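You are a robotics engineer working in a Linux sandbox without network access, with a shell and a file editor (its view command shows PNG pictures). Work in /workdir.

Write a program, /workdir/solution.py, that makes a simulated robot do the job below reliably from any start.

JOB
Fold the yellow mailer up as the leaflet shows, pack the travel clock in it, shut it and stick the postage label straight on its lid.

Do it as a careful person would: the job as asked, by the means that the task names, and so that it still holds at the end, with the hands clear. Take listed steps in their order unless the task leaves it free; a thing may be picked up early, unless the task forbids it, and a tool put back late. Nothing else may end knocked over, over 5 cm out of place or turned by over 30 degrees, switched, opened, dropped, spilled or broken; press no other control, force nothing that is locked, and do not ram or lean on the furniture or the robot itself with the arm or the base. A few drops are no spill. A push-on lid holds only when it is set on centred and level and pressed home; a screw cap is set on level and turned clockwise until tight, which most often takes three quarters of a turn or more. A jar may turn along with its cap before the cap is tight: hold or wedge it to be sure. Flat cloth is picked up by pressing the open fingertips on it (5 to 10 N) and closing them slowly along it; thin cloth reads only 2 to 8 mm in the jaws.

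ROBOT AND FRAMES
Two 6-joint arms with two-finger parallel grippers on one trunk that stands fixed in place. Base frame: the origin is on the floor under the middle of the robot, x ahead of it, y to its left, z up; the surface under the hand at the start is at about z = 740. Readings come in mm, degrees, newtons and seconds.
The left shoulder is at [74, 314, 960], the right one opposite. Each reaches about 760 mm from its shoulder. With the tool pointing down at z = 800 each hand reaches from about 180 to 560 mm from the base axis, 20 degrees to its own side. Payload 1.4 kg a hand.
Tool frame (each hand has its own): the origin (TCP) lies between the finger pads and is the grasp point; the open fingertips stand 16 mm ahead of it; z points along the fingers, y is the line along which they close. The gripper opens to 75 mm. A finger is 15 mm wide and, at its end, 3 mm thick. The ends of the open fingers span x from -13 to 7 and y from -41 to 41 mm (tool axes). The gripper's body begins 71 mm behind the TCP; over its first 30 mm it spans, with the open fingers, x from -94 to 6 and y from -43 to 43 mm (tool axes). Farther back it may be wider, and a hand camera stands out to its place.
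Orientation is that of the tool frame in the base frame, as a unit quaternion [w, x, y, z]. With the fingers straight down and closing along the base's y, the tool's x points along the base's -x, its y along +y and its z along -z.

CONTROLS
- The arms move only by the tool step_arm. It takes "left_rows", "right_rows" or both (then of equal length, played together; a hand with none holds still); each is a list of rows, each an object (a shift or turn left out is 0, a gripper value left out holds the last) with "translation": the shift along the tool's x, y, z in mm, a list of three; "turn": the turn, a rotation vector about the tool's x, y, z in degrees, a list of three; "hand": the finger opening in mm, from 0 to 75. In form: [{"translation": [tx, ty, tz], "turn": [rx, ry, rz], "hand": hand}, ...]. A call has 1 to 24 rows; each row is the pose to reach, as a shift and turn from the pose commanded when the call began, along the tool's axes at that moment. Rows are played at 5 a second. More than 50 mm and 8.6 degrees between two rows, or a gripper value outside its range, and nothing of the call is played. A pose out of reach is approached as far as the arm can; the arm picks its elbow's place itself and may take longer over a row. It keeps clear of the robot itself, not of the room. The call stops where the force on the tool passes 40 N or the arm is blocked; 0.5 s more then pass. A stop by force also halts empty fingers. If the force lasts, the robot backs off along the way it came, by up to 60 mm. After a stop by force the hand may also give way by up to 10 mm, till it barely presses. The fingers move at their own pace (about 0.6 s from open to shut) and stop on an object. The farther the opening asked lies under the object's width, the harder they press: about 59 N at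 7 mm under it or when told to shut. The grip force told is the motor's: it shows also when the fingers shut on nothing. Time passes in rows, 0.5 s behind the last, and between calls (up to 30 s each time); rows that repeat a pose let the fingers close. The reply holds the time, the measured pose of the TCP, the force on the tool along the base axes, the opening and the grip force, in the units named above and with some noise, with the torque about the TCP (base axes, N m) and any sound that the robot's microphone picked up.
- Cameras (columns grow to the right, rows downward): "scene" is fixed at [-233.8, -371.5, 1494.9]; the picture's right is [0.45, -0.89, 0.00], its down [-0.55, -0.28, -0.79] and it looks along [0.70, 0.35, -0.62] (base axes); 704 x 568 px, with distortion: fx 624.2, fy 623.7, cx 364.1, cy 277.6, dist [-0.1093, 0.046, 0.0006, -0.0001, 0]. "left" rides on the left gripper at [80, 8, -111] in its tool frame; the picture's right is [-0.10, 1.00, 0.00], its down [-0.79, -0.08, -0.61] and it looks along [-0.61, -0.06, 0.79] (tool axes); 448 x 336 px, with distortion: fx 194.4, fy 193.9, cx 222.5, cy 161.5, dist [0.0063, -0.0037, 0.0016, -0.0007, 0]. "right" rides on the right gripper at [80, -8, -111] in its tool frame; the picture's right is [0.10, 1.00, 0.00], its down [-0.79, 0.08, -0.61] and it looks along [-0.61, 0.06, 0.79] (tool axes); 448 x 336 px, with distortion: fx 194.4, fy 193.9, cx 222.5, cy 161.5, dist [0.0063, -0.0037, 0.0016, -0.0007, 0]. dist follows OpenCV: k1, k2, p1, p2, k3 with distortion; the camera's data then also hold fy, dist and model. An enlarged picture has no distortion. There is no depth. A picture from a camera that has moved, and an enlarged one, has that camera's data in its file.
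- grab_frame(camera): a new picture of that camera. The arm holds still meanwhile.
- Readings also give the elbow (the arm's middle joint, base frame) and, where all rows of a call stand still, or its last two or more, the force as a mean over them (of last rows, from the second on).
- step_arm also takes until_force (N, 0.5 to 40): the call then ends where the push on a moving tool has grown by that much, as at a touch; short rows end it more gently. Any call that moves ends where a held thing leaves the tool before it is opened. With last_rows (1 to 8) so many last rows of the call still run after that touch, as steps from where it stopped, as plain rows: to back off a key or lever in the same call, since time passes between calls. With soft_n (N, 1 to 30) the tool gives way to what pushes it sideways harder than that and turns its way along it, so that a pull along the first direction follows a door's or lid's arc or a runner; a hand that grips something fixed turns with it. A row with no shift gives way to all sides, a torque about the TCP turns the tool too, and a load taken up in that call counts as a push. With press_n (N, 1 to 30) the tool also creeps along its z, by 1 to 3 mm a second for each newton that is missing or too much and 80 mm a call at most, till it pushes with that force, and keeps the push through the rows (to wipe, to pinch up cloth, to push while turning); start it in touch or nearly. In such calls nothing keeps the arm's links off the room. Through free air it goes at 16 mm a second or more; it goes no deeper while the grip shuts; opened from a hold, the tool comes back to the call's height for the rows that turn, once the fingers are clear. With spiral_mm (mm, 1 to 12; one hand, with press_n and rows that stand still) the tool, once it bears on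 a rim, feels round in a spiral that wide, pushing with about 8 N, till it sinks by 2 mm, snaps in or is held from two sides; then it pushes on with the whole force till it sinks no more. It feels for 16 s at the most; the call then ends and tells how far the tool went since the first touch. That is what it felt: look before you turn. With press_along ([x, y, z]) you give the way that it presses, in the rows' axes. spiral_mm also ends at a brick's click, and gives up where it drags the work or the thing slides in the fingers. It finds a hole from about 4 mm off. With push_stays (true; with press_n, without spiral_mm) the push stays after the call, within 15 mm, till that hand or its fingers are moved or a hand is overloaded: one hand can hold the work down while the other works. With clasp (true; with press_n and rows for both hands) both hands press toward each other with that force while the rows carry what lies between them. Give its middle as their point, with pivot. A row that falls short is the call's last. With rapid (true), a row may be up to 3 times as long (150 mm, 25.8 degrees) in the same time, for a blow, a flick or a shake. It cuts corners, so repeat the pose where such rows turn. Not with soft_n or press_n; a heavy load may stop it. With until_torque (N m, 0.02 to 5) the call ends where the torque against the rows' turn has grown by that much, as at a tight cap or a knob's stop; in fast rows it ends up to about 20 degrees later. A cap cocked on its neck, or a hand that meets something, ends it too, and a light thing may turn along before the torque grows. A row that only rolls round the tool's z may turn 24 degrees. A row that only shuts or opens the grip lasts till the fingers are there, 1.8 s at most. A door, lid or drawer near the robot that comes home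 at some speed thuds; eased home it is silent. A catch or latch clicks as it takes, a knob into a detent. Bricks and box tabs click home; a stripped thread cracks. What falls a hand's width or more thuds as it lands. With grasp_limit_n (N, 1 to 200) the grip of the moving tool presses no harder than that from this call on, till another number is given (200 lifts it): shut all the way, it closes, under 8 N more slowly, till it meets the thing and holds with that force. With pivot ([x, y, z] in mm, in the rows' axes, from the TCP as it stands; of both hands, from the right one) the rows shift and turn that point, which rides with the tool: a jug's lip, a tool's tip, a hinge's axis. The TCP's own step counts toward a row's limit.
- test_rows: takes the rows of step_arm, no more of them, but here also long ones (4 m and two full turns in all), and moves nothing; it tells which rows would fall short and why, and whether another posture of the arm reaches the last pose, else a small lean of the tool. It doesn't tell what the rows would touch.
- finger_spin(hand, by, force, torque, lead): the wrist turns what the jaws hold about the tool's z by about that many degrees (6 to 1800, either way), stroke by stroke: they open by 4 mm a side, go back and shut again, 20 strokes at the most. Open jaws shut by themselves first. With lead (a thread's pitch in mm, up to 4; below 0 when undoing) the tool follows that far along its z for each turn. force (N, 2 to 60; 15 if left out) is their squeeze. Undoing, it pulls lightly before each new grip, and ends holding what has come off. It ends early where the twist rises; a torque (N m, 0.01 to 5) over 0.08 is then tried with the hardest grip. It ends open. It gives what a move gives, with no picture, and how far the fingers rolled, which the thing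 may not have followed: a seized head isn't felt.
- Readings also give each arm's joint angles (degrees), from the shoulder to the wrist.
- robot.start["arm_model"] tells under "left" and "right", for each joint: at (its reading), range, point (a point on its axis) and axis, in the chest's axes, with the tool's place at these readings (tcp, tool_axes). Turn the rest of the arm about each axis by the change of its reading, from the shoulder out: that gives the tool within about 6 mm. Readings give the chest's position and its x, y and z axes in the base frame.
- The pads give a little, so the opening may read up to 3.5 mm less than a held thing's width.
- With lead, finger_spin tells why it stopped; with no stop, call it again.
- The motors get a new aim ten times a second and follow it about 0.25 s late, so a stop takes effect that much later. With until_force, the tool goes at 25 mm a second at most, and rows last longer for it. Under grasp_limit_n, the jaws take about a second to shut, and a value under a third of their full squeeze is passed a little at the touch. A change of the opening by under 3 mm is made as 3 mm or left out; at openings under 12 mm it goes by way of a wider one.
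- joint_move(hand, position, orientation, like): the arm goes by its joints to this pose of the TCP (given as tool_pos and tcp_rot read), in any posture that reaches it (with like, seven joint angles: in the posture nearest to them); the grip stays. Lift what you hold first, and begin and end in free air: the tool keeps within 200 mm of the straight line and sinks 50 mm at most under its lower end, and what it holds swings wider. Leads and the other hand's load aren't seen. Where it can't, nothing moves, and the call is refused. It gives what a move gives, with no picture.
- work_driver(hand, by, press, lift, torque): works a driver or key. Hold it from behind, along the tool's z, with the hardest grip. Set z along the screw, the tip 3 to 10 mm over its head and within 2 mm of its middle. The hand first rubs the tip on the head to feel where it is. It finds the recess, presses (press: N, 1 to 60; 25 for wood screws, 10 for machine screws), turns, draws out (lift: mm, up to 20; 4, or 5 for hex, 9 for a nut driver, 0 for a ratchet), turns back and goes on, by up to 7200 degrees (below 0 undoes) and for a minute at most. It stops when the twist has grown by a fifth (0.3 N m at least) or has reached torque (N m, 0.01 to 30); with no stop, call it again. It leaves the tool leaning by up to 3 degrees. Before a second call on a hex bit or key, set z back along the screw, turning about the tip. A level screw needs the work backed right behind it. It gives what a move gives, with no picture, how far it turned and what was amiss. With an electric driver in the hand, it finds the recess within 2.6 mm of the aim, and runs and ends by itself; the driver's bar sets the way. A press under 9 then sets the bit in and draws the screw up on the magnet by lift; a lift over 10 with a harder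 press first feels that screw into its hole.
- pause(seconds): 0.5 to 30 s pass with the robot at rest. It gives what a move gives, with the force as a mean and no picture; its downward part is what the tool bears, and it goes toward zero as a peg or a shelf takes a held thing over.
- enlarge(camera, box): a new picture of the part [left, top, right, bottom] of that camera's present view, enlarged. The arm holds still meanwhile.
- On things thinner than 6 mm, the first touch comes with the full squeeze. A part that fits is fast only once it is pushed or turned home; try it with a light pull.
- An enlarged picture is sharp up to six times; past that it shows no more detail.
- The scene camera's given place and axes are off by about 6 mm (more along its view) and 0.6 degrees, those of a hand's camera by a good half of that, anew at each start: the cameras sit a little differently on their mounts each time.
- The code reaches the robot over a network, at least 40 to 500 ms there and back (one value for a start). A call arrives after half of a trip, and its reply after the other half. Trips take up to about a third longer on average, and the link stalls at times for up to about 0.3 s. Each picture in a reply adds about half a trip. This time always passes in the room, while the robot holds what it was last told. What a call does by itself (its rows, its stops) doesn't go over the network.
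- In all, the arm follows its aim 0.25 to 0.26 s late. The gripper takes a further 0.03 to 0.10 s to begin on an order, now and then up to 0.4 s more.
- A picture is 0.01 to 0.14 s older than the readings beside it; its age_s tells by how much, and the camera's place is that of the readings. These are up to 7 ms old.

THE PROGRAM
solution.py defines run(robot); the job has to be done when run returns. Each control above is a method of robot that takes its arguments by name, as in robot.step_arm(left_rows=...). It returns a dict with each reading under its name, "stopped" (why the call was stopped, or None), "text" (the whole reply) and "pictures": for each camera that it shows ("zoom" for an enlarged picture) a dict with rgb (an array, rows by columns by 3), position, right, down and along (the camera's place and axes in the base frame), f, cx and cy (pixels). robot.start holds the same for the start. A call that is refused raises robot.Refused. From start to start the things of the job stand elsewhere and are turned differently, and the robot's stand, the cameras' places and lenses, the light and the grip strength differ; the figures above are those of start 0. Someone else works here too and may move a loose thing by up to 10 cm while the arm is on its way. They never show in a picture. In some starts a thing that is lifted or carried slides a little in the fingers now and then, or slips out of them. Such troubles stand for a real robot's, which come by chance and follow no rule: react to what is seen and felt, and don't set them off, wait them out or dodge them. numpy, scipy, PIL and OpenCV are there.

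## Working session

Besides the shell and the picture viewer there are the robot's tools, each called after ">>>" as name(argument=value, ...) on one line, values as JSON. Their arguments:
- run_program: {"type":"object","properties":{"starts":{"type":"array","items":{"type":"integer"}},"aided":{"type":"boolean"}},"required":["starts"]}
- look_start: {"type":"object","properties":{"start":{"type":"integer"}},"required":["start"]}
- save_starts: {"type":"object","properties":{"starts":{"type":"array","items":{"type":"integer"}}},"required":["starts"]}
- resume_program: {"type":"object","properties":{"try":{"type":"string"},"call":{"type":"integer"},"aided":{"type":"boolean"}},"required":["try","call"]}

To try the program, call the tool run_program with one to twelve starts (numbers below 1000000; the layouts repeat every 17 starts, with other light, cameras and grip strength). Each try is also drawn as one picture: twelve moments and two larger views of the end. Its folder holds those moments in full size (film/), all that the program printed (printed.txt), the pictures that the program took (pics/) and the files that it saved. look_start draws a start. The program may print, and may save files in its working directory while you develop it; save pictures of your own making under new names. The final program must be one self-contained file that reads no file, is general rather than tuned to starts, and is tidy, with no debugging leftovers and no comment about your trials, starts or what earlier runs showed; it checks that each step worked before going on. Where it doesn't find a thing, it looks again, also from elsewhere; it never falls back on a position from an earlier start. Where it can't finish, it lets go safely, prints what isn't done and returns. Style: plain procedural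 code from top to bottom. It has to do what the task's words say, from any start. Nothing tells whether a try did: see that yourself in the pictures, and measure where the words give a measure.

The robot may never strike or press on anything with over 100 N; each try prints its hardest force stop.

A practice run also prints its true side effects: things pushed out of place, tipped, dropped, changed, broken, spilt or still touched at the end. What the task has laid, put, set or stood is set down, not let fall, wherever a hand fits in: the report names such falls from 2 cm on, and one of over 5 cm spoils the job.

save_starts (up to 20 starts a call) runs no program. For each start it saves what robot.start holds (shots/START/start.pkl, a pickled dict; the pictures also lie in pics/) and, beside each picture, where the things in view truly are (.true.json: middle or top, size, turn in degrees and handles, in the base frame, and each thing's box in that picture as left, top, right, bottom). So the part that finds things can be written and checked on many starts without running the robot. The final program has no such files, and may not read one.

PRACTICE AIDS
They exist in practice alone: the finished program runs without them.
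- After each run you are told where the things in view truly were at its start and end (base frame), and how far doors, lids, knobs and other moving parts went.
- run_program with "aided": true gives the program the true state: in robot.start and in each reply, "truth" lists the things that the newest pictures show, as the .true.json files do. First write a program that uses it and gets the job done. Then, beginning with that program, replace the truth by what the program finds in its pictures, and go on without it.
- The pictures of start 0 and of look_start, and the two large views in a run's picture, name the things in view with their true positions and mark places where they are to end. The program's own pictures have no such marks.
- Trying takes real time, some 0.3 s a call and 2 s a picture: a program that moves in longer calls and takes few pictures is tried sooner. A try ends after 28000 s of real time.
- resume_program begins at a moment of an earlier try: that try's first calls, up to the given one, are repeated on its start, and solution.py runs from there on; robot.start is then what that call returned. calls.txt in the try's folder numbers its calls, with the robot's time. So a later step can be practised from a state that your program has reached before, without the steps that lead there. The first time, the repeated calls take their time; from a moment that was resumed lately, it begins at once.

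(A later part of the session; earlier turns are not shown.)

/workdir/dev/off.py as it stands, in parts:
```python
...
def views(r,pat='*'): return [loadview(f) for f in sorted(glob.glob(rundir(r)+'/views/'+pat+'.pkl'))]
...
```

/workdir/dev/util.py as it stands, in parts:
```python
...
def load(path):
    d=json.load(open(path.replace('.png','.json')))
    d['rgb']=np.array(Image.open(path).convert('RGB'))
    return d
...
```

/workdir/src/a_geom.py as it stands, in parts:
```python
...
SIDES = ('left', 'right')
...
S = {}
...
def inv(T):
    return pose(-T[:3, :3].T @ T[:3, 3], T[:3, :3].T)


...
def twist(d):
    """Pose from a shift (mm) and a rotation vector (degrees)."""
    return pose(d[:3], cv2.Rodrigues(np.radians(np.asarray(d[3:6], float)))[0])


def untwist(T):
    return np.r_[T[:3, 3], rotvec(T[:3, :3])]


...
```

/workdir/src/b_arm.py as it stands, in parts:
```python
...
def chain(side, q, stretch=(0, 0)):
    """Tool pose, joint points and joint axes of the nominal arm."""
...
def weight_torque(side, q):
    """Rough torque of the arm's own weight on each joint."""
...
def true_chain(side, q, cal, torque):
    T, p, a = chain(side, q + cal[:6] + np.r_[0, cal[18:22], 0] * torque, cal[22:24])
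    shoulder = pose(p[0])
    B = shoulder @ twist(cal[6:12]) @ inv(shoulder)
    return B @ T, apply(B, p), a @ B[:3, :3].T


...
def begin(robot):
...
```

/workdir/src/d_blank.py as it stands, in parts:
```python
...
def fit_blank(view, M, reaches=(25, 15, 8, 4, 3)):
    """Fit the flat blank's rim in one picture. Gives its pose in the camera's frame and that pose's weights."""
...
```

```bash
cd /workdir && ./nt 69 0 | grep -v '^#.*o75.0 *|* *$' | tail -60
```

```text
#68 t83 L(-113 -3 10) e(-2 -1 -1) f(0 0 1) o0.0 R(109 0 8) e(0 -1 -3) f(0 0 2) o0.0  |  
#69 t86 L(-109 5 13) e(-3 -7 -2) f(0 1 1) o0.0 R(114 -6 10) e(1 -3 -5) f(0 0 2) o0.0  M 363 45 742 y-88 t0 |  
found [360.16  52.52] -87.1
#73 t91 L(-112 0 12) e(-1 2 1) f(0 0 -1) o0.0 R(109 -1 9) e(-1 -1 -2) f(0 0 1) o0.0  |  
#74 t94 L(-109 8 12) e(-2 -5 -3) f(0 0 1) o0.0 R(115 -3 9) e(1 -2 -6) f(0 0 2) o0.0  |  
found [361.79  53.14] -86.8
#78 t99 L(-110 -4 10) e(1 -2 -1) f(0 0 1) o0.0 R(109 0 10) e(0 0 -1) f(0 0 1) o0.0  |  
#79 t102 L(-108 5 13) e(-2 -6 -2) f(0 1 0) o0.0 R(114 -4 12) e(0 -1 -3) f(0 0 1) o0.0  |  
#80 t104 L(-195 -66 204) e(0 0 0) f(0 0 0) o75.0 R(233 -92 202) e(1 -2 -3) f(0 0 2) o74.5  |  
found [362.01  52.56] -87.1
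== slide_blank 82 
#83 t107 L(-139 110 80) e(1 0 0) f(0 0 0) o75.0 R(62 135 91) e(2 0 1) f(0 0 0) o74.5  |  
#84 t108 R(34 149 11) e(-1 1 0) f(0 0 0) o69.4  |  
#85 t110 R(37 146 2) e(2 -2 -1) f(-1 0 -20) o69.2  |  
#86 t112 L(-106 148 8) e(-2 -2 -3) f(-1 -1 2) o40.0  |  
#87 t114 L(-95 149 4) e(4 -2 0) f(5 0 -2) o40.3  |  
#88 t116 L(-95 154 10) e(3 0 1) f(6 1 -1) o40.3  |  
#89 t120 L(-45 157 40) e(15 3 7) f(0 0 0) o40.0  |  
#90 t122 L(-113 150 20) e(-2 -4 -6) f(-1 -1 2) o40.0  |  
#91 t123 L(-111 154 71) e(0 0 -5) f(-1 -2 3) o40.0  |  
#92 t126 R(38 148 68) e(3 0 -5) f(1 -1 1) o69.4  |  
== raise_wing 92 
#93 t128 L(-115 27 124) e(-2 0 -3) f(0 0 1) o75.0 R(114 29 123) e(1 2 -4) f(1 -1 2) o74.5  |  
  fit 0.88/357 d(1.5 -0.4 0.1) lw=45/
  fit 1.00/361 d(0.1 0.1 -0.0) lw=1/
== inspect 95 
#96 t131 L(-142 109 79) e(-2 -1 -1) f(0 0 1) o75.0 R(59 137 93) e(-1 2 3) f(0 0 0) o74.5  |  
#97 t133 L(-141 111 79) e(-1 1 -1) f(0 0 0) o75.0 R(35 148 11) e(0 0 0) f(1 -1 0) o69.4  |  
#98 t134 R(38 146 1) e(3 -2 -2) f(0 -1 -19) o69.4  M 364 45 742 y-88 t0 |  
#99 t136 L(-107 151 8) e(-2 0 -3) f(0 0 1) o40.0  |  
#100 t139 L(-97 149 4) e(2 -2 1) f(5 -1 -2) o40.3  |  
#101 t141 L(-97 156 10) e(1 2 1) f(6 0 0) o40.3  |  
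#102 t144 L(-42 157 40) e(17 3 7) f(0 0 -1) o40.0  |  
#103 t147 L(-113 151 22) e(-1 -3 -5) f(-1 -1 2) o40.0  |  
#104 t148 L(-113 154 73) e(-1 0 -3) f(-1 -1 1) o40.0  |  
#105 t151 R(38 147 68) e(3 -1 -5) f(1 -1 1) o69.4  |  
== raise_wing 105 
#106 t153 L(-116 25 126) e(-2 -2 -1) f(0 0 0) o75.0 R(113 28 123) e(-1 2 -3) f(1 -1 2) o74.5  |  
  fit 0.88/362 d(-0.9 0.9 0.2) lw=45/
  fit 0.99/366 d(0.1 0.1 -0.0) lw=1/
== inspect 108 
#109 t156 L(-140 109 81) e(0 -1 1) f(0 0 0) o75.0 R(61 137 94) e(1 2 4) f(0 0 -1) o74.5  |  
#110 t157 R(34 150 13) e(-1 2 2) f(1 -1 0) o69.4  |  
#111 t159 R(37 145 2) e(2 -3 -1) f(0 -1 -20) o69.2  |  
#112 t160 L(-108 151 11) e(-3 0 -1) f(0 -1 0) o40.0 R(37 143 0) e(2 -5 -3) f(1 -1 -19) o69.2  |  
#113 t162 L(-95 150 4) e(3 -1 1) f(5 0 -3) o40.3  |  
#114 t165 L(-95 156 10) e(2 2 1) f(5 -1 1) o40.3  |  
#115 t168 L(-42 157 40) e(18 3 7) f(0 0 0) o40.0  |  
#116 t171 L(-113 151 21) e(-1 -3 -5) f(-1 -1 2) o40.0  |  
#117 t172 L(-112 154 74) e(0 0 -3) f(-1 -1 1) o40.0  |  
#118 t174 R(38 149 67) e(3 1 -6) f(1 -1 1) o69.4  |  
== raise_wing 118 
#119 t177 L(-116 25 125) e(-2 -1 -2) f(0 0 1) o75.0 R(112 30 125) e(-2 4 -2) f(1 -1 2) o74.5  |  
  fit 0.88/365 d(-0.3 -0.2 -0.1) lw=45/
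  fit 1.00/365 d(0.2 0.1 -0.0) lw=1/
== inspect 121 
#124 t181 R(112 29 125) e(0 -1 1) f(0 0 0) o74.5  |  
#125 t182 R(124 17 193) e(-2 1 4) f(0 0 -1) o74.5  |  
#126 t184 L(-275 -54 231) e(-1 -1 4) f(0 1 -3) o75.0 R(268 -87 229) e(-1 -4 2) f(0 0 -1) o74.5  |  
Stopped: these parts would not stay folded: left wing. Not done: raising the front and back walls, closing the side walls, packing the clock, shutting the lid, sticking on the label.
```

```bash
cd /workdir && ./nt 69 8 | grep -A16 '== slide_blank' | cut -c1-150; echo; ./nt 69 9 | grep -A16 '== slide_blank' | cut -c1-150; for s in 8 0 9 10; do ./nt 69 $s | grep -E '^(cal|left|right|place|found)' | cut -c1-170| tr '\n' ';'; echo; echo; done
```

```text
== slide_blank 62 
#63 t86 L(-140 112 80) e(0 2 0) f(0 0 0) o75.1 R(61 135 91) e(1 0 1) f(0 0 0) o75.1  |  
#64 t87 R(34 149 12) e(-1 1 1) f(0 0 0) o69.9  |  
#65 t89 R(37 144 -2) e(2 -4 -5) f(0 0 -19) o69.9  |  
#66 t91 L(-103 148 8) e(2 -3 -4) f(0 0 1) o40.0  |  
#67 t93 L(-96 148 7) e(3 -3 3) f(6 0 -3) o40.3  |  
#68 t95 L(-93 147 11) e(5 -7 3) f(8 4 -3) o40.3  | lw=9 
#69 t99 L(-57 155 33) e(3 1 0) f(2 0 1) o40.3  | lw=90 
#70 t101 L(-112 153 25) e(0 -1 -2) f(0 0 1) o40.0  | lw=44 
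#71 t102 L(-111 158 79) e(0 4 2) f(0 0 0) o40.0  |  
#72 t105 R(34 148 72) e(-1 0 -1) f(0 -1 1) o69.9  |  
== raise_wing 72 
#73 t107 L(-114 26 126) e(-1 0 -1) f(0 0 0) o75.1 R(112 27 127) e(-1 0 1) f(0 0 0) o75.1  |  
  fit 0.98/363 d(1.0 -0.5 -0.1) lw=45/44
  fit 0.97/358 d(-0.5 -0.1 0.0) lw=46/44
== inspect 75 
#76 t110 L(-126 153 94) e(0 2 1) f(0 0 0) o75.1 R(60 -70 89) e(0 0 -1) f(1 0 1) o75.1  |  

== slide_blank 111 
#112 t169 L(-140 111 77) e(0 1 -3) f(-1 0 1) o74.9 R(60 137 96) e(0 2 6) f(-1 0 -1) o74.9  |  
#113 t171 R(34 150 11) e(-1 2 0) f(1 -2 1) o69.7  |  !rshort=-3
#114 t173 R(38 148 2) e(3 0 -1) f(-1 0 -20) o69.7  M 396 54 742 y-89 t0 |  
#115 t174 L(-114 114 14) e(-10 -36 3) f(1 4 -1) o40.0 R(38 147 0) e(3 -1 -3) f(0 0 -20) o69.7  |  !lshort=-67 left hand out of reach, approached as fa
STOPPED None row 4 (row 4: the arm can't take that pose from this posture; short by 24.0 mm and 4.0 degrees)
#116 t179 L(-88 139 9) e(11 -12 6) f(5 -1 -2) o40.3  |  !lshort=-39
#117 t181 L(-85 144 15) e(13 -10 6) f(5 1 1) o40.3  |  !lshort=-43
#118 t185 L(-47 156 44) e(12 2 11) f(1 0 -1) o39.8  |  !lshort=-42 !hands=10
#119 t188 L(-111 147 29) e(1 -7 2) f(-1 -1 2) o40.0  |  !lshort=-43
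#120 t189 L(-111 150 82) e(1 -4 5) f(0 1 0) o40.0  |  !lshort=-42
#121 t192 R(34 149 76) e(-1 1 3) f(0 0 0) o69.7  |  !rshort=-3
== raise_wing 121 
#122 t193 L(-99 131 98) e(14 105 -29) f(-10 -3 1) o74.9 R(77 85 95) e(-36 58 -31) f(10 2 15) o74.9  |  !lshort=-102 left hand out of reach, approached
STOPPED None row 4 (row 4: joint 4 at its end (1 is at the shoulder); short by 5.0 mm and 3.0 degrees)
  fit 0.55/286 d(-2.4 0.6 -0.4) lw=45/0
  fit 0.31/291 d(1.6 1.9 -0.8) lw=23/0
found [386.3  -10.21] -107.4;left 8 2 0.0;right 8 2 0.0;cal 108 163 [387.74   0.94 740.  ] -104.19299223671241 [-0.13 -0.92  1.14  1.    0.02  2.78] [ 0.26 -0.61  0.92  0.32  1.43  2.67];found [387.24  -0.24] -104.4;place 217.93145722220652 44.69062668723976 159.12893338833533 365.0 50;found [371.21  55.47] -91.8;found [368.79  53.3 ] -90.9;

found [280.38 101.83] -74.8;left 8 2 0.0;right 8 2 0.00014847075126200139;cal 86 163 [294.12 103.65 740.  ] -71.66673347469923 [-0.65 -1.01  0.74 -2.09  0.64  1.94] [-0.11 -0.18 -0.04 -2.73 -2.72  2.85];found [293.27 104.02] -71.9;place 0.0 23.140193415856686 150.8849706142301 365.0 50;found [343.45  67.11] -80.3;found [361.29  52.3 ] -86.9;found [361.32  52.95] -86.8;found [360.16  52.52] -87.1;found [361.79  53.14] -86.8;found [362.01  52.56] -87.1;

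found [414.61 -59.35] -86.9;left 4 2 0.0;right 8 2 0.0;found [416.34 -58.59] -87.0;left 5 2 0.0;right 8 2 0.0;cal 215 145 [416.86 -56.19 740.  ] -88.59923575397089 [ 0.16 -2.15 -1.62  8.34  0.12  0.94] [ 0.09 -1.46  0.97 -2.15  0.43  1.75];found [423.59 -55.71] -88.7;place 312.50929291546345 -15.804152267923428 140.0805275565154 390.50929291546345 50;found [403.09  20.88] -88.8;found [392.39  47.88] -88.9;

found [268.   197.62] -92.7;left 8 2 0.0;right 8 2 0.0;cal 61 163 [267.58 200.95 740.  ] -96.9093657427907 [ 1.51 -0.49  0.43  0.66  3.75 -2.41] [-0.99 -0.01  1.68  2.31 -0.68 -2.21];found [265.52 201.25] -97.0;place 0.0 192.98619494862825 181.35971816262935 365.0 192.98619494862825;found [265.56 200.54] -97.0;found [265.91 201.28] -97.1;found [265.57 201.85] -97.3;found [265.07 202.41] -97.3;found [267.57 205.19] -98.0;found [266.73 205.51] -98.0;found [266.83 206.23] -98.1;found [267.82 209.56] -99.0;found [267.76 209.37] -98.9;found [267.85 210.08] -98.9;found [267.38 209.83] -99.1;
```

```bash
cd /workdir && ./nt 69 10 | grep -A24 '== move_clock' | cut -c1-170; ls runs | tr '\n' ' '; ls runs/069_start0 runs/069_start0/film; ls runs/069_start0/pics | head -20
```

```text
== move_clock 75 
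#76 t118 L(-43 15 204) e(2 1 0) f(0 0 0) o74.9 R(379 66 206) e(-2 0 2) f(0 0 -1) o74.9  |  
found [265.56 200.54] -97.0
#79 t123 L(-109 -13 13) e(0 -1 2) f(0 0 -3) o0.0 R(111 -14 17) e(0 2 6) f(0 -1 -2) o0.0  |  
#80 t124 L(-109 -19 3) e(5 -92 -12) f(1 -4 30) o0.0 R(117 -15 5) e(11 -111 -10) f(11 2 17) o0.0  |  !rslab=129 right hand out of reach, approached as far as the arm can: 
STOPPED None row 2 (row 2: the arm would meet the robot's body; short by 14.0 mm and 1.0 degrees)
#81 t127 L(-46 12 196) e(0 -2 -8) f(0 1 6) o74.9 R(378 67 200) e(-2 0 -5) f(-1 0 3) o74.4  M 270 216 742 y-96 t0 |  
found [265.91 201.28] -97.1
#84 t132 L(-111 -14 6) e(-1 -2 -5) f(0 -1 8) o0.0 R(111 -17 6) e(0 -1 -5) f(0 0 2) o0.0  |  
#85 t134 L(-110 -16 3) e(3 -89 -12) f(1 -4 29) o0.0 R(111 -16 5) e(5 -112 -10) f(11 3 16) o0.0  M 270 216 741 y-96 t0 |  !rslab=129 right hand out of reach, approached as
STOPPED None row 1 (row 1: the arm would meet the robot's body; short by 10.0 mm and 1.0 degrees)
#86 t137 L(-43 11 200) e(2 -2 -4) f(0 1 3) o74.9 R(381 67 201) e(1 0 -3) f(-1 0 2) o74.9  M 270 216 742 y-96 t0 |  
found [265.57 201.85] -97.3
#89 t142 L(-108 -17 8) e(2 -5 -3) f(0 0 5) o0.0 R(115 -14 6) e(5 2 -5) f(0 0 2) o0.0  |  
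#90 t144 L(-107 -20 3) e(6 -93 -12) f(0 -4 30) o0.0 R(115 -15 5) e(9 -111 -10) f(11 3 16) o0.0  |  !rslab=129 right hand out of reach, approached as far as the arm can: r
STOPPED None row 1 (row 1: the arm would meet the robot's body; short by 10.0 mm and 1.0 degrees)
#91 t147 L(-45 13 201) e(-1 -1 -3) f(0 1 3) o74.9 R(381 69 199) e(0 1 -6) f(0 0 4) o74.9  |  
found [265.07 202.41] -97.3
#94 t152 L(-109 -16 7) e(0 -4 -4) f(0 0 6) o0.0 R(113 -17 6) e(2 -1 -5) f(0 0 2) o0.0  |  
#95 t154 L(-109 -19 3) e(4 -91 -12) f(1 -3 29) o0.0 R(112 -17 6) e(6 -113 -9) f(11 4 16) o0.0  M 270 216 741 y-96 t0 |  !rslab=128 right hand out of reach, approached as 
STOPPED None row 1 (row 1: the arm would meet the robot's body; short by 11.0 mm and 1.0 degrees)
#96 t157 L(-46 13 203) e(-2 -1 -1) f(0 0 1) o74.4 R(382 69 202) e(1 0 -3) f(0 0 2) o74.9  M 271 219 742 y-97 t0 |  
found [267.57 205.19] -98.0
#99 t162 L(-110 -14 6) e(0 -3 -5) f(0 -1 9) o0.0 R(114 -15 6) e(4 1 -5) f(0 0 1) o0.0  |  
#100 t164 L(-110 -16 3) e(1 -86 -12) f(1 -4 27) o0.0 R(114 -15 6) e(5 -111 -9) f(11 3 15) o0.0  M 271 219 741 y-97 t0 |  !rslab=129 right hand out of reach, approached as
002_start0 003_start4 004_start4 005_start16 005_start8 005_start9 006_start16 007_start16 008_start16 009_start16 010_start16 011_start8 012_start8 013_start8 014_start8 015_start8 016_start8 017_start8 018_start8 019_start8 020_start8 021_start8 022_start8 023_start8 024_start8 025_start8 026_start16 027_start8 028_start8 029_start8 030_start8 031_start8 032_start8 033_start8 034_start8 035_start8 036_start8 037_start8 038_start8 039_start8 040_start8 041_start8 042_start8 043_start8 044_start8 045_start8 046_start8 047_start8 048_start8 049_start8 050_start8 051_start8 052_start8 053_start8 054_start8 055_start8 056_start8 057_start8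 058_start8 059_start8 060_start8 061_start8 062_start8 063_start8 064_start8 065_start8 066_start8 067_start8 068_start8 069_start0 069_start10 069_start8 069_start9 runs/069_start0:
calls.txt
cp_105.pkl
cp_108.pkl
cp_118.pkl
cp_121.pkl
cp_45.pkl
cp_82.pkl
cp_92.pkl
cp_95.pkl
film
film.png
notes.txt
pics
printed.txt
solution.py
views

runs/069_start0/film:
00_0s.png
01_17s.png
02_30s.png
03_49s.png
04_62s.png
05_78s.png
06_88s.png
07_107s.png
08_122s.png
09_147s.png
10_165s.png
11_184s.png
000_left.json
000_left.png
000_right.json
000_right.png
000_scene.json
000_scene.png
002_left.json
002_left.png
003_right.json
003_right.png
004_right.json
004_right.png
006_left.json
006_left.png
007_zoom.json
007_zoom.png
010_left.json
010_left.png
011_zoom.json
011_zoom.png
```

```bash
cd /workdir && for r in 009_start16 010_start16 012_start8 014_start8; do echo "=== $r"; tail -22 runs/$r/solution.py | cut -c1-170; done 2>/dev/null | head -100
```

```text
=== 009_start16
    C=[6.5,0,17.4]
    L=lambda p: at('left',p,90,40,0,C)
    R=lambda p: at('right',p,90,15,0,C)
    move([L([-40,0,100]),L([-40,0,8])],[R([70,-110,100]),R([70,-104,10])],hands=(75,0))
    move([L([-40,0,2]),(L([-40,0,3]),-8*Z)],R([70,-104,0]),mm=3,rows=3)
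    go('right',R([70,-102,0]),push=3*Y,rows=4)
    for z in (1,2,3,5):
        go('right',R([70,-102,z]),push=3*Y,rows=2)
    look('right')
    for a in (10,20,35,50,70,90):
        go('right',R([70,-51.5-2-47*cosd(a),1+46*sind(a)]),push=3*np.array([0,cosd(a),-sind(a)])*cosd(a),mm=5)
        if a in (20,90): look('right')
    go('right',R([70,-100,30]),mm=10)
    grip('right',0,10)
    for a in (90,110,130,150):
        go('right',R([70,-51.5-4*sind(a)-36*cosd(a),1.5-4*cosd(a)+36*sind(a)]),mm=8)
    look('right')
    go('right',[R([70,-50,45]),R([70,-100,40])],mm=10)
    grip('right',0,10)
    S['reply']=S['robot'].pause(seconds=10); heard()
    look('right');look('left')
    checkpoint('a')
=== 010_start16
    C=[6.5,0,17.4]
    L=lambda p: at('left',p,90,40,0,C)
    R=lambda p,t=30: at('right',p,90,15,0,C,t)
    move([L([-55,0,100]),L([-55,0,8])],[R([40,-110,100]),R([40,-104,10])],hands=(75,0))
    move([L([-55,0,2]),(L([-55,0,3]),-12*Z)],R([40,-104,1]),mm=3,rows=3)
    go('right',R([40,-102,1]),push=5*Y,rows=4)
    for z in (2,4,6):
        go('right',R([40,-102,z]),push=5*Y,rows=2)
    for a in (10,20,35,50,70,90):
        go('right',R([40,-51.5-2-47*cosd(a),1+46*sind(a)]),push=5*np.array([0,cosd(a),-sind(a)])*cosd(a),mm=5)
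        if a in (20,90): look('right')
    go('right',R([40,-110,30]),mm=10)
    grip('right',0,10)
    go('right',R([40,-110,5]),mm=10)
    for a in (20,50,70,90,110,130,150):
        go('right',R([40,-51.5-4*sind(a)-36*cosd(a),1.5-4*cosd(a)+36*sind(a)]),mm=8)
    look('right')
    go('right',[R([40,-50,45]),R([40,-100,40])],mm=10)
    grip('right',0,10)
    S['reply']=S['robot'].pause(seconds=10); heard()
    look('right');look('left')
    checkpoint('a')
=== 012_start8
def run(robot):
    dev_begin(robot,('005_start8','cal'))
    S['push']={s:np.zeros(3) for s in SIDES}
    DEV['strict']=1
    C=[6.5,0,17.4]
    L=lambda p: at('left',p,90,40,0,C)
    R=lambda p,t=15: at('right',p,0,5,0,[6,-20,17.4],t)
    move([L([-20,-20,100]),L([-20,-20,8])],[R([200,-28,100]),R([197,-28,10])],hands=(75,40))
    move([L([-20,-20,2]),(L([-20,-20,3]),-12*Z)],R([197,-28,1]),mm=3,rows=3)
    zoom('left',[190,-28,10]); zoom('right',[190,-28,3],25)
    go('right',R([191,-28,1]),push=-4*X,rows=4)
    zoom('right',[190,-28,3],25)
    for z in (2,4,6):
        go('right',R([191,-28,z]),push=-4*X,rows=2)
    zoom('right',[190,-28,6],25)
    for a in (10,20,35,50):
        go('right',R([143+47*cosd(a),-28,1+46*sind(a)]),push=-4*np.array([cosd(a),0,sind(a)])*cosd(a*1.8),mm=5)
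        if a in (20,50): zoom('right',[160,-28,20],60)
    go('right',R([205,-28,30]),mm=10)
    grip('right',40,5)
    zoom('right',[160,-28,20],60)
    checkpoint('a')
=== 014_start8
def run(robot):
    dev_begin(robot,('005_start8','cal'))
    S['push']={s:np.zeros(3) for s in SIDES}
    DEV['strict']=1
    C=[6.5,0,17.4]
    DEV['point']={'right':[6,-15,17.4],'left':C}
    L=lambda p: at('left',p,90,40,0,C)
    R=lambda p,t=12: at('right',p,0,0,0,[6,-15,17.4],t)
    move([L([-65,0,100]),L([-65,0,8])],[R([200,-24,100]),R([195,-24,10])],hands=(75,30))
    move([L([-65,0,2]),(L([-65,0,3]),-12*Z)],R([195,-24,-1]),mm=3,rows=3)
    go('right',[R([186,-24,-1]),(R([190,-24,-1]),-4*X)],rows=3)
    for a in (10,20,30,40,50):
        go('right',R([88+100*cosd(a),-24,1+100*sind(a)]),push=-3*np.array([cosd(a),0,sind(a)]),mm=5)
    zoom('left',[140,0,50],100)
    for u,z in ((125,65),(105,55),(90,45)):
        go('right',R([u,-24,z]),mm=8)
    zoom('left',[100,0,50],100)
    go('right',R([205,-24,30]),mm=15)
    grip('right',0,5)
    zoom('left',[140,0,50],100)
    S['reply']=S['robot'].pause(seconds=10); heard()
    checkpoint('a')
```

```bash
cd /workdir && for r in 10 12 14; do ./nt $r | sed -n 3,14p | cut -c1-130; done; for r in 015 016 017 018; do echo "=== $r"; tail -14 runs/${r}_start8/solution.py | cut -c1-170;  ./nt $((10#$r)) | sed -n 3,14p | cut -c1-130; done 2>/dev/null | head -80
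```

```text
#44 t64 L(-51.2 -0.3 74.4) e(-0.2 -0.3 61.2) f(49.3 12.0 -63.2) o74.9 R(34.9 -110.6 100.3) e(0.8 -5.1 87.7) f(-24.5 85.3 -111.2) o
STOPPED None
#45 t67 L(-51.2 -3.8 42.9) e(-0.3 -3.8 34.6) f(10.4 2.3 -13.7) o74.9 R(35.9 -110.4 62.1) e(1.8 -4.9 58.5) f(-7.3 27.2 -37.2) o0.0 
STOPPED None
#46 t68 L(-51.2 -3.8 42.9) e(0.0 0.0 0.0) f(-0.0 0.1 -0.1) o74.9 R(35.9 -110.4 62.1) e(1.8 -6.9 58.5) f(-18.9 77.5 -98.4) o0.0  M 
STOPPED None
#47 t69 R(35.9 -110.4 62.1) e(1.8 -6.9 57.5) f(-18.6 76.4 -96.9) o0.0  M 342 1 741 y-77 t0 |  right hand out of reach, approached 
STOPPED None
#48 t70 R(35.9 -110.4 62.1) e(1.8 -6.9 55.5) f(-18.0 74.1 -93.8) o0.0  M 342 1 741 y-77 t0 |  right hand out of reach, approached 
STOPPED None
#49 t70 R(35.9 -110.4 62.1) e(1.8 -6.9 53.5) f(-17.4 71.8 -90.7) o0.0  M 342 1 741 y-77 t0 |  right hand out of reach, approached 
STOPPED None
#44 t60 L(-15.9 -22.0 11.4) e(0.0 -2.0 -1.9) f(0.8 0.1 -1.2) o75.1 R(180.2 -24.4 17.3) e(2.0 -2.3 0.3) f(-1.6 -0.2 -4.1) o40.0  M 
#45 t62 L(-17.8 -23.6 6.4) e(-1.9 -3.6 -1.9) f(-0.3 -0.4 -10.3) o74.8 R(178.2 -24.8 7.6) e(-0.0 -2.7 -0.5) f(-1.0 -0.1 -2.8) o40.0
#48 t63 R(150.4 -12.0 16.4) e(-21.7 10.1 8.3) f(-0.6 -0.1 -1.0) o40.0  M 394 2 741 y-104 t0 | 
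#50 t64 R(149.6 -11.5 17.6) e(-22.5 10.6 8.5) f(0.6 -0.1 1.5) o40.0  M 394 2 741 y-104 t0 | 
#51 t65 R(148.8 -9.8 21.9) e(-23.4 12.3 10.9) f(0.1 0.0 0.7) o40.0  M 394 2 741 y-104 t0 | 
#52 t66 R(148.9 -9.6 24.2) e(-23.3 12.6 11.2) f(0.2 -0.0 0.6) o40.0  M 394 2 741 y-104 t0 | 
#54 t67 R(150.2 -12.9 24.2) e(-20.3 9.2 8.2) f(0.7 0.2 1.4) o40.0  M 394 2 741 y-104 t0 | 
#55 t68 R(151.4 -14.9 29.8) e(-16.9 7.2 6.0) f(1.0 -0.0 1.9) o40.0  M 394 2 741 y-104 t0 | 
#57 t69 R(154.1 -18.1 37.5) e(-8.6 4.1 3.1) f(0.7 0.1 1.5) o40.0  M 394 2 741 y-104 t0 | 
#58 t71 R(151.1 -19.6 44.9) e(-3.3 2.6 1.6) f(0.8 0.0 2.1) o40.0  M 394 2 741 y-104 t0 | 
#60 t72 R(185.7 -22.4 36.7) e(-0.5 -0.3 -0.3) f(0.2 0.1 1.1) o40.0  M 394 2 741 y-104 t0 | 
#61 t74  M 394 2 741 y-104 t0 | 
#44 t60 L(-65.7 -3.2 6.5) e(-0.7 -3.2 -1.5) f(1.4 0.5 -2) o75.1 R(197.2 -26.2 10.7) e(2.2 -2.2 0.7) f(-1.4 -0.6 -4) o29.6  M 394 2
#45 t62 L(-67.1 -3.3 0.9) e(-2.1 -3.3 -2.1) f(0.1 -0.3 -11) o74.8 R(195.3 -26.5 0.0) e(0.3 -2.5 1.0) f(-1.3 -0.4 -4) o29.6  | 
#46 t64 R(188.6 -25.1 0.6) e(-1.4 -1.1 1.6) f(-3.5 0.2 0) o29.9  | 
#47 t65 R(187.2 -25.0 18.2) e(0.7 -1.0 -0.2) f(-2.5 0.6 2) o29.9  | ro=6 rt=4 ri=4
#48 t66 R(175.6 -22.2 35.8) e(-6.4 1.8 0.6) f(-0.9 0.3 2) o29.6  | 
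#49 t68 R(162.9 -15.6 54.1) e(-11.7 8.4 3.1) f(-0.4 -0.1 0) o29.6  | 
#50 t69 R(154.2 -19.1 66.7) e(-10.4 4.9 1.4) f(0.4 0.1 1) o29.6  | 
#51 t71 R(143.8 -19.6 78.1) e(-8.4 4.4 0.5) f(0.6 0.0 1) o29.6  | 
#53 t72 R(121.6 -21.2 66.3) e(-3.4 2.8 1.3) f(-0.1 -0.1 -1) o29.6  | 
#54 t73 R(101.9 -21.6 55.6) e(-3.1 2.4 0.6) f(-0.2 0.1 -1) o29.6  | 
#55 t74 R(87.0 -22.4 45.4) e(-3.0 1.6 0.4) f(-0.0 0.1 -1) o29.6  | 
#57 t77 R(206.6 -24.9 29.4) e(1.6 -0.9 -0.6) f(-0.1 0.1 1) o29.6  | 
=== 015
    move([L([-65,0,100]),L([-65,0,8])],[R([200,-24,100]),R([195,-24,10])],hands=(75,30))
    move([L([-65,0,2]),(L([-65,0,3]),-15*Z)],R([195,-24,-1]),mm=3,rows=3)
    go('right',[R([186,-24,-1]),(R([190,-24,-1]),-7*X)],rows=3)
    for A in ((5,10,15),(20,25),(30,35),(40,45)):
        go('right',[(R([88+100*cosd(a),-24,1+100*sind(a)]),-(7-a/12)*np.array([cosd(a-15),0,sind(a-15)])) for a in A],mm=5)
    zoom('left',[140,0,50],100)
    for u,z in ((125,65),(105,55),(90,45)):
        go('right',R([u,-24,z]),mm=8)
    zoom('left',[100,0,50],100)
    go('right',R([205,-24,30]),mm=15)
    grip('right',0,5)
    zoom('left',[140,0,50],100)
    S['reply']=S['robot'].pause(seconds=10); heard()
    checkpoint('a')
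#44 t60 L(-65.6 -3.2 6.4) e(-0.6 -3.2 -1.6) f(1.4 0.5 -2) o75.1 R(197.0 -26.3 9.9) e(2.0 -2.3 -0.1) f(-0.8 -0.5 -3) o29.6  M 394 2
#45 t62 L(-67.2 -4.6 0.2) e(-2.2 -4.6 -2.8) f(-0.4 -0.6 -13) o74.8 R(195.8 -26.9 -0.2) e(0.8 -2.9 0.8) f(-0.9 -0.3 -4) o29.6  | 
#46 t64 R(187.3 -23.7 0.5) e(-2.7 0.3 1.5) f(-6.2 0.2 2) o30.2  | 
#47 t66 R(182.3 -23.6 29.7) e(-2.3 0.4 2.8) f(-5.1 0.3 2) o30.2  | ro=7 rt=11 ri=10
#48 t67 R(175.1 -23.9 44.5) e(-3.5 0.1 1.3) f(-3.7 0.3 2) o29.9  | ro=13 rt=15 ri=14
#49 t68 R(149.9 -12.9 62.5) e(-20.0 11.1 4.1) f(-0.5 -0.3 1) o29.6  | ro=1
#50 t70 R(141.8 -17.3 74.5) e(-16.9 6.7 2.8) f(0.3 0.0 1) o29.6  | ro=1
#52 t72 R(123.7 -23.2 66.2) e(-1.3 0.8 1.2) f(0.0 -0.3 -1) o29.6  | ro=1
#53 t73 R(102.0 -22.0 55.5) e(-3.0 2.0 0.5) f(-0.3 0.0 -1) o29.6  | ro=1
#54 t74 R(86.7 -22.3 45.7) e(-3.3 1.7 0.7) f(-0.2 -0.2 -1) o29.6  | ro=1
#56 t76 R(203.8 -23.8 29.2) e(-1.2 0.2 -0.8) f(0.0 0.3 1) o29.6  | ro=1
#57 t78 R(204.8 -23.9 28.6) e(-0.2 0.1 -1.4) f(0.1 0.2 1) o0.0  | ro=1
=== 016
    go('right',R([190,-20,15],lean=38),push=-5*X,mm=5)
    zoom('left',[190,-20,15],30)
    go('right',[R([190,-32,15],psi=-10,lean=38,P=(6,10)),R([190,-32,17],psi=-10,P=(6,10))],push=-5*X,mm=5)
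    zoom('left',[190,-20,15],30)
    go('right',R([188,-32,25],t=35,psi=0,P=(6,10)),push=-2*X,mm=5)
    zoom('right',[190,-20,20],30)
    for u,z in ((170,35),(150,40),(125,45),(105,45),(90,42)):
        go('right',R([u,-28,z],t=35,psi=0,P=(6,17.4)),mm=8)
    zoom('left',[100,0,50],100)
    go('right',R([205,-24,20],t=35,psi=0),mm=15)
    grip('right',0,5)
    zoom('left',[140,0,50],100)
    S['reply']=S['robot'].pause(seconds=10); heard()
    checkpoint('a')
#44 t60 L(-65.8 -1.5 6.9) e(-0.8 -1.5 -1.1) f(1.3 0.4 -2) o75.1 R(198.5 -30.9 9.8) e(1.9 -2.0 0.1) f(-1.0 -0.6 -3) o29.6  M 394 2 
#45 t62 L(-66.8 -3.1 0.8) e(-1.8 -3.1 -2.2) f(-0.1 -0.3 -11) o75.1 R(197.3 -31.7 -0.1) e(0.8 -2.8 1.1) f(-1.1 -0.5 -4) o29.6  | 
#46 t64 R(190.4 -30.0 0.5) e(-1.2 -1.1 1.7) f(-4.6 0.4 1) o30.2  | 
#47 t65 R(189.4 -29.3 14.0) e(-2.1 -0.4 1.3) f(-3.8 1.0 3) o29.9  | ro=5 rt=3 ri=3
#49 t67 R(187.7 -27.7 9.4) e(-2.6 -0.7 0.1) f(-2.9 -1.8 4) o30.2  | ro=5 rt=4 ri=4
#51 t69 R(184.6 -32.4 11.7) e(-4.1 -0.4 1.9) f(-4.2 0.2 0) o30.2  | ro=6 rt=6 ri=5
#53 t71 R(182.3 -32.5 18.3) e(-1.5 -0.5 -0.6) f(-1.3 -0.5 0) o29.9  | ro=10 rt=6 ri=5
#55 t72 R(176.5 -32.3 31.6) e(6.5 -4.3 -3.4) f(-0.9 0.8 1) o29.9  | ro=14 rt=9 ri=8
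#56 t73 R(158.6 -29.1 34.6) e(8.6 -1.1 -5.4) f(-1.7 -0.0 2) o29.9  | ro=15 rt=22 ri=14
#57 t74 R(132.5 -27.7 39.1) e(7.5 0.3 -5.9) f(-2.4 -0.2 -0) o29.9  | ro=39 rt=13 ri=5
#58 t76 R(111.6 -28.3 39.3) e(6.6 -0.3 -5.7) f(-2.3 -0.2 0) o29.9  | ro=60 rt=8 ri=3
#59 t77 R(96.7 -28.2 38.9) e(6.7 -0.2 -3.1) f(-3.8 -0.1 -2) o29.9  | ro=79 rt=5 ri=1
=== 017
    return S['M']@tip_at(p,rot(Y,tilt)@rot(Z,90)@hand_axes(side,heading,lean,roll),point)
def run(robot):
    dev_begin(robot,('016_start8','a'))
    DEV['strict']=1
    R=lambda p,t=45: at('right',p,0,0,0,TIP,t)
    go('right',R([150,-10,15]))
    for a in (65,90,110,135,160):
        go('right',[R([88+40*cosd(b)+3*sind(b),-10,1.5+40*sind(b)-3*cosd(b)]) for b in range(30,a+1,5)],mm=8)
        if a==110: S['reply']=S['robot'].pause(seconds=10); heard()
        go('right',[R([88+42*cosd(b)+3*sind(b),-10,1.5+42*sind(b)-3*cosd(b)]) for b in range(a,max(a-70,20),-10)],mm=8,hold=3)
    zoom('left',[100,0,50],100)
    go('right',[R([130,-10,45])])
    S['reply']=S['robot'].pause(seconds=20); heard()
    checkpoint('a')
#65 t92 L(-62.7 -3.2 6.1) e(-1.8 -3.2 -2.1) f(-0.1 -0.3 -11) o75.1 R(148.7 -5.9 14.0) e(-1.3 4.1 -1.0) f(-1.4 0.1 -0) o0.0  M 394 
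#66 t95 R(110.0 -7.9 33.0) e(2.4 2.1 -3.5) f(0.2 -0.1 1) o0.0  | ro=60 rt=8 ri=3
#67 t97 R(130.0 -12.1 14.3) e(2.6 -2.1 -2.2) f(-1.0 -0.1 -0) o0.0  | ro=42 rt=8 ri=3
#68 t100 R(94.8 -8.3 39.0) e(3.8 1.7 -2.5) f(-2.7 -0.2 -1) o0.0  | ro=85 rt=8 ri=3
#69 t103 R(127.6 -11.9 17.9) e(1.7 -1.9 -2.0) f(-0.1 -0.3 0) o0.0  | ro=44 rt=8 ri=3
#70 t107 R(79.1 -8.6 37.5) e(1.9 1.4 -2.6) f(-2.9 0.2 -1) o0.0  | ro=109 rt=8 ri=3
#71 t118  | ro=109 rt=8 ri=3
#72 t120 R(118.3 -11.7 30.1) e(1.1 -1.7 -1.6) f(-0.6 0.0 0) o0.0  | ro=63 rt=8 ri=3
#73 t125 R(63.0 -8.4 31.0) e(1.2 1.6 -0.9) f(-3.1 -0.1 -2) o0.0  | ro=135 rt=8 ri=3
#74 t128 R(103.4 -11.2 40.4) e(1.7 -1.2 -0.9) f(1.1 -0.1 1) o0.0  | ro=76 rt=8 ri=3
#75 t132 R(77.3 -8.2 39.2) e(25.8 1.8 21.2) f(-1.9 -0.1 -1) o0.0  | ro=111 rt=8 ri=3
```

```bash
cd /workdir && sed -n 60,140p src/d_blank.py; ls runs/069_start9/views | head -40 | tr '\n' ' '; ./show 69_9 left 5-24 4 336
```

```text
def blank_rim():
    rim = np.array([e for p in PANELS.values() for e in edge_points(p[3], 5)
                    if not any(on_blank(e[0] + d * e[2], e[1] + d * e[3]) for d in (2, 5))])
    return np.c_[rim[:, :2], np.full(len(rim), CARD)], np.c_[rim[:, 2:], np.zeros(len(rim))]


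RIM, RIM_OUT = blank_rim()


def yellow_mask(view):
    hsv = cv2.cvtColor(cv2.GaussianBlur(view['rgb'], (0, 0), .8), cv2.COLOR_RGB2HSV)
    return (hsv[..., 0] > 14) & (hsv[..., 0] < 34) & (hsv[..., 1] > 130) & (hsv[..., 2] > 60)


def search_blank(views):
    """Rough pose of the flat blank: the best overlap of its shape with the yellow in the pictures."""
    cell = 4
    x, y = np.meshgrid(np.arange(0, 900, cell), np.arange(-600, 700, cell))
    ground = np.dstack([x, y, np.full(x.shape, TABLE + CARD)])
    votes = np.zeros(x.shape, np.float32)
    for view in views:
        vote = np.where(yellow_mask(view), 1., -1. * (view['rgb'].min(2) > 100)).astype(np.float32)
        q = project(view, ground).astype(np.float32)
        votes += cv2.remap(vote, q[..., 0], q[..., 1], cv2.INTER_LINEAR)
    best = (0, None)
    for yaw in range(0, 360, 3):
        shape = np.zeros((131, 131), np.float32)
        for panel in PANELS.values():
            cv2.fillPoly(shape, [np.int32(np.array(panel[3]) @ rot(Z, yaw)[:2, :2].T / cell + 65.5)], 1)
        _, score, _, (col, row) = cv2.minMaxLoc(cv2.filter2D(votes, -1, shape / shape.sum(), borderType=cv2.BORDER_CONSTANT))
        if score > best[0]:
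            best = (score, flat(x[row, col], y[row, col], yaw))
    return best[1] if best[0] > .4 else None


def strongest(profile, steps):
    """Place and height of each profile's peak."""
    k, i = np.clip(profile.argmax(1), 1, profile.shape[1] - 2), np.arange(len(profile))
    bend = np.minimum(profile[i, k - 1] - 2 * profile[i, k] + profile[i, k + 1], -1e-6)
    return steps[k] + (steps[1] - steps[0]) * np.clip(.5 * (profile[i, k - 1] - profile[i, k + 1]) / bend, -1, 1), profile[i, k]


def fit_blank(view, M, reaches=(25, 15, 8, 4, 3)):
    """Fit the flat blank's rim in one picture. Gives its pose in the camera's frame and that pose's weights."""
    rgb = view['rgb'].astype(np.float32)
    tint = cv2.GaussianBlur(rgb[..., :2].mean(2) - rgb[..., 2], (0, 0), .6)
    mask = yellow_mask(view)
    if mask.sum() < 1000:
        return None
    level, light, size = np.median(tint[mask]), rgb.max(2), np.array(tint.shape[::-1])
    C = inv(view['pose']) @ M
    for reach in reaches:
        q = pixels(view, apply(C, RIM))
        along = pixels(view, apply(C, RIM + np.cross(Z, RIM_OUT))) - q
        normal = along[:, ::-1] * [-1, 1] / (np.linalg.norm(along, axis=1)[:, None] + 1e-9)
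        steps = np.arange(-reach - 3, reach + 3.1, .5)
        line = q[:, None] + steps[:, None] * normal[:, None]
        t, b = sample(tint, line), sample(light, line)
        shift, height = strongest((t[:, 4:-8] - t[:, 8:-4]) * (b[:, 12:] > .6 * b[:, :-12]), steps[6:-6])
        edge = q + shift[:, None] * normal
        ok = (height > .25 * level) & (apply(C, RIM)[:, 2] > 20) & (edge > 3).all(1) & (edge < size - 4).all(1)
        if ok.sum() < 25:
            return None

        def misses(d):
            return np.r_[((pixels(view, apply(C @ twist(d), RIM[ok])) - edge[ok]) * normal[ok]).sum(1), .02 * d]
        fit = least_squares(misses, np.zeros(6), loss='cauchy', f_scale=max(.4, reach / 6))
        C = C @ twist(fit.x)
    if (np.abs(fit.fun[:-6]) < .5).sum() < max(25, .65 * ok.sum()):
        return None
    return C, np.linalg.inv(fit.jac.T @ fit.jac) * .5 ** 2


0002_left.pkl 0003_right.pkl 0004_right.pkl 0006_left.pkl 0007_left.pkl 0009_left.pkl 0010_left.pkl 0012_left.pkl 0014_left.pkl 0016_left.pkl 0018_left.pkl 0020_left.pkl 0022_left.pkl 0024_right.pkl 0025_left.pkl 0027_right.pkl 0028_right.pkl 0030_right.pkl 0031_right.pkl 0033_right.pkl 0035_right.pkl 0037_right.pkl 0039_right.pkl 0041_right.pkl 0043_right.pkl 0045_left.pkl 0047_left.pkl 0048_right.pkl 0049_right.pkl 0051_left.pkl 0052_left.pkl 0054_left.pkl 0055_left.pkl 0057_left.pkl 0059_left.pkl 0061_left.pkl 0063_left.pkl 0065_left.pkl 0067_left.pkl 0069_right.pkl 
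```

View /workdir/pics/m.png

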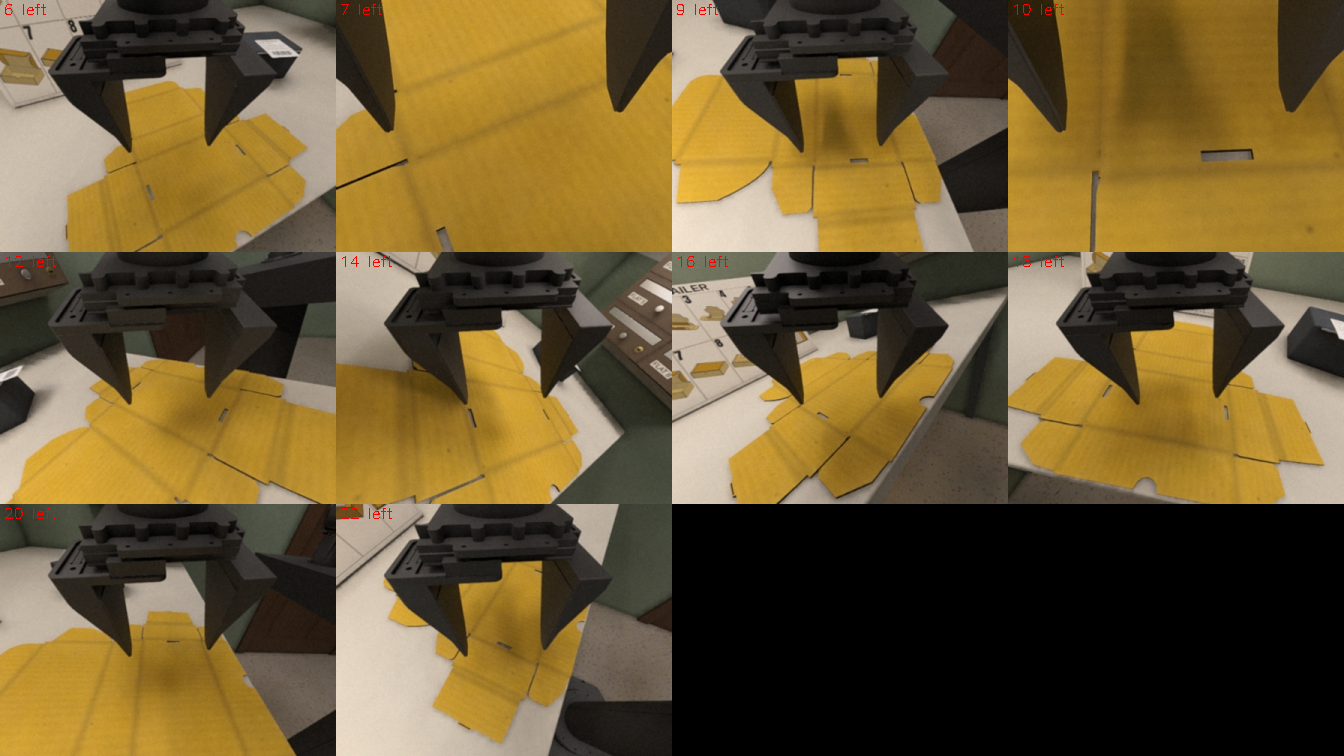

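```bash
cd /workdir && cat > /tmp/c1.py <<'E'
import sys; sys.path.insert(0,'/workdir/dev')
from off import *
import off
state,calls,st=pickle.load(open(sorted(glob.glob('/workdir/runs/069_start9/cp_*.pkl'),key=lambda f:int(f.split('_')[-1][:-4]))[0],'rb'))
begin(types.SimpleNamespace(start=st)); print(calls)
V=[v for v in views('69_9') if v['n']<=calls and v.get('dist') is not None]
for v in V:
    if v['n']<46: continue
    side=v['name']; T,gap,q=v['tools'][side]; fine=inv(chain(side,q)[0])@T
    cal=state['cal'][side]
    P=true_chain(side,q,cal,weight_torque(side,q))[0]@fine@twist(cal[12:18])@S['mount'][side]
    a=fit_blank(v,v['M']); b=fit_blank({**v,'pose':P},state['M'],(12,8,4,3))
    print(v['n'],side,q.round(),None if a is None else untwist(inv(v['pose'])@v['M']@inv(a[0])).round(1), None if b is None else untwist(inv(P)@state['M']@inv(b[0])).round(1))
for s in SIDES: print(state['cal'][s])
E
python3 /tmp/c1.py
```

```text
90
47 left [ 19.   7. 104.  76.  91. -21.] None [ 0.2  5.5  0.8  1.8 -0.9 -0.5]
48 right [ 30.  12.  97.  76.  91. -10.] [  3.8 -14.   -3.   -2.   -0.4  -0.4] [ 0.   3.2 -2.9  0.4  0.   0.1]
49 right [ 30.  12.  97.  76.  91. -10.] [  3.3 -12.5  -2.1  -2.   -0.5  -0.3] [ 0.1  3.3 -2.9  0.5 -0.   0.1]
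51 left [39. 71. 18. 80. 90. 19.] None [-0.8 -5.8 -4.   0.   0.3 -1.4]
54 left [ 40.  74.  26.  79.  89. -50.] None [-9.5 -5.   0.3 -0.4 -0.5 -1.7]
57 left [  36.   46.   78.   41.   69. -101.] [-13.7  -7.3   9.4  -0.3  -2.2  -6.9] [ 1.6 -1.3 -0.7 -0.   0.   0.2]
59 left [23. 47. 91. 20. 49. 12.] [-7.9 -3.9 -0.4  4.3  5.  -3.5] [-1.4 -2.5 -1.8 -0.3  0.1  0.4]
61 left [ 50.  29. 112.   8. 106.   6.] [ 1.6 -4.3 -0.9  7.3  1.1  1.2] [ 1.3 -2.6 -0.5 -0.3 -0.  -0.4]
63 left [44. 51. 69. 46. 89. 60.] [ 0.4 -2.2  7.6  3.2  6.3  2.6] [-2.5  1.1 -0.4 -0.1 -0.   0.3]
65 left [ 41.  70.  27.  70.  74. -47.] [-20.8  -9.7  -2.7   5.   -0.7  -6.9] [-7.3 -2.4  0.7 -0.3  0.4 -1.1]
67 left [ 40.  68.  37.  80.  93. -21.] None [-6.6 -1.8 -2.1  0.8 -0.4 -1. ]
69 right [ 30.  12.  97.  76.  91. -10.] [  3.9 -12.3  -2.2  -2.   -0.6  -0.4] [ 0.8  3.6 -3.1  0.5 -0.2  0. ]
70 left [ 19.   7. 103.  76.  91. -21.] None [ 0.9  2.   2.2  1.3 -0.9 -0.5]
72 right [28. 48. 63. 69. 90.  8.] [  3.2 -11.6  -0.5  -2.1   0.1  -0. ] [ 2.   0.2 -0.8  0.  -0.1 -0.1]
75 right [ 29.  50.  73.  57.  90. -60.] [18.4 -4.4  3.2 -0.7 -1.2 -0.6] [-0.2 -1.5 -0.6 -0.  -0.1  0.3]
78 right [  23.   35.   96.   39.   67. -114.] [16.3 12.1  6.9  0.3  0.2 -0.6] [-0.5 -1.5 -0.4 -0.1  0.   0.1]
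80 right [ 9. 43. 96. 31. 46. -8.] [ 3.1 -3.4 -6.1 -0.2  0.7 -0.6] [ 0.9 -0.7 -1.4 -0.  -0.1 -0.1]
82 right [ 36.  16. 134.  -3.  99.  -7.] [ 2.  -3.5 -9.2 -2.2  0.3  0.9] [-1.  -0.7 -0.2 -0.1  0.1  0. ]
84 right [33. 36. 96. 33. 87. 48.] [-7.6 -4.8 -3.8 -1.4  1.2  0.6] [ 1.6 -0.8 -0.2 -0.1 -0.2 -0.3]
86 right [ 31.  46.  72.  51.  73. -57.] [20.2  0.6  1.8 -0.6 -0.3 -0.8] [ 0.6 -0.1 -0.  -0.  -0.1 -0. ]
88 right [ 28.  48.  76.  65.  96. -31.] [ 12.4 -11.1   4.2  -1.8  -1.1  -0.8] [ 0.4  0.6  0.3 -0.1  0.  -0.1]
90 left [ 19.   7. 103.  76.  91. -21.] None [-0.3  1.3  2.5  1.2 -0.7 -0.5]
[  0.16  -2.15  -1.62   8.34   0.12   0.94   9.97   0.24 -14.78   0.52  -0.9   -0.02  -2.44   0.31   5.25   0.01   0.27   0.22   0.26  -0.31   2.01  -0.67  -1.33   0.05]
[  0.09  -1.46   0.97  -2.15   0.43   1.75 -16.65  -9.06   1.53   0.19  -0.21   0.01  -7.81   4.8    6.9   -0.48  -0.16  -0.13   0.08  -0.02   0.71   0.6   -0.15   0.36]
```

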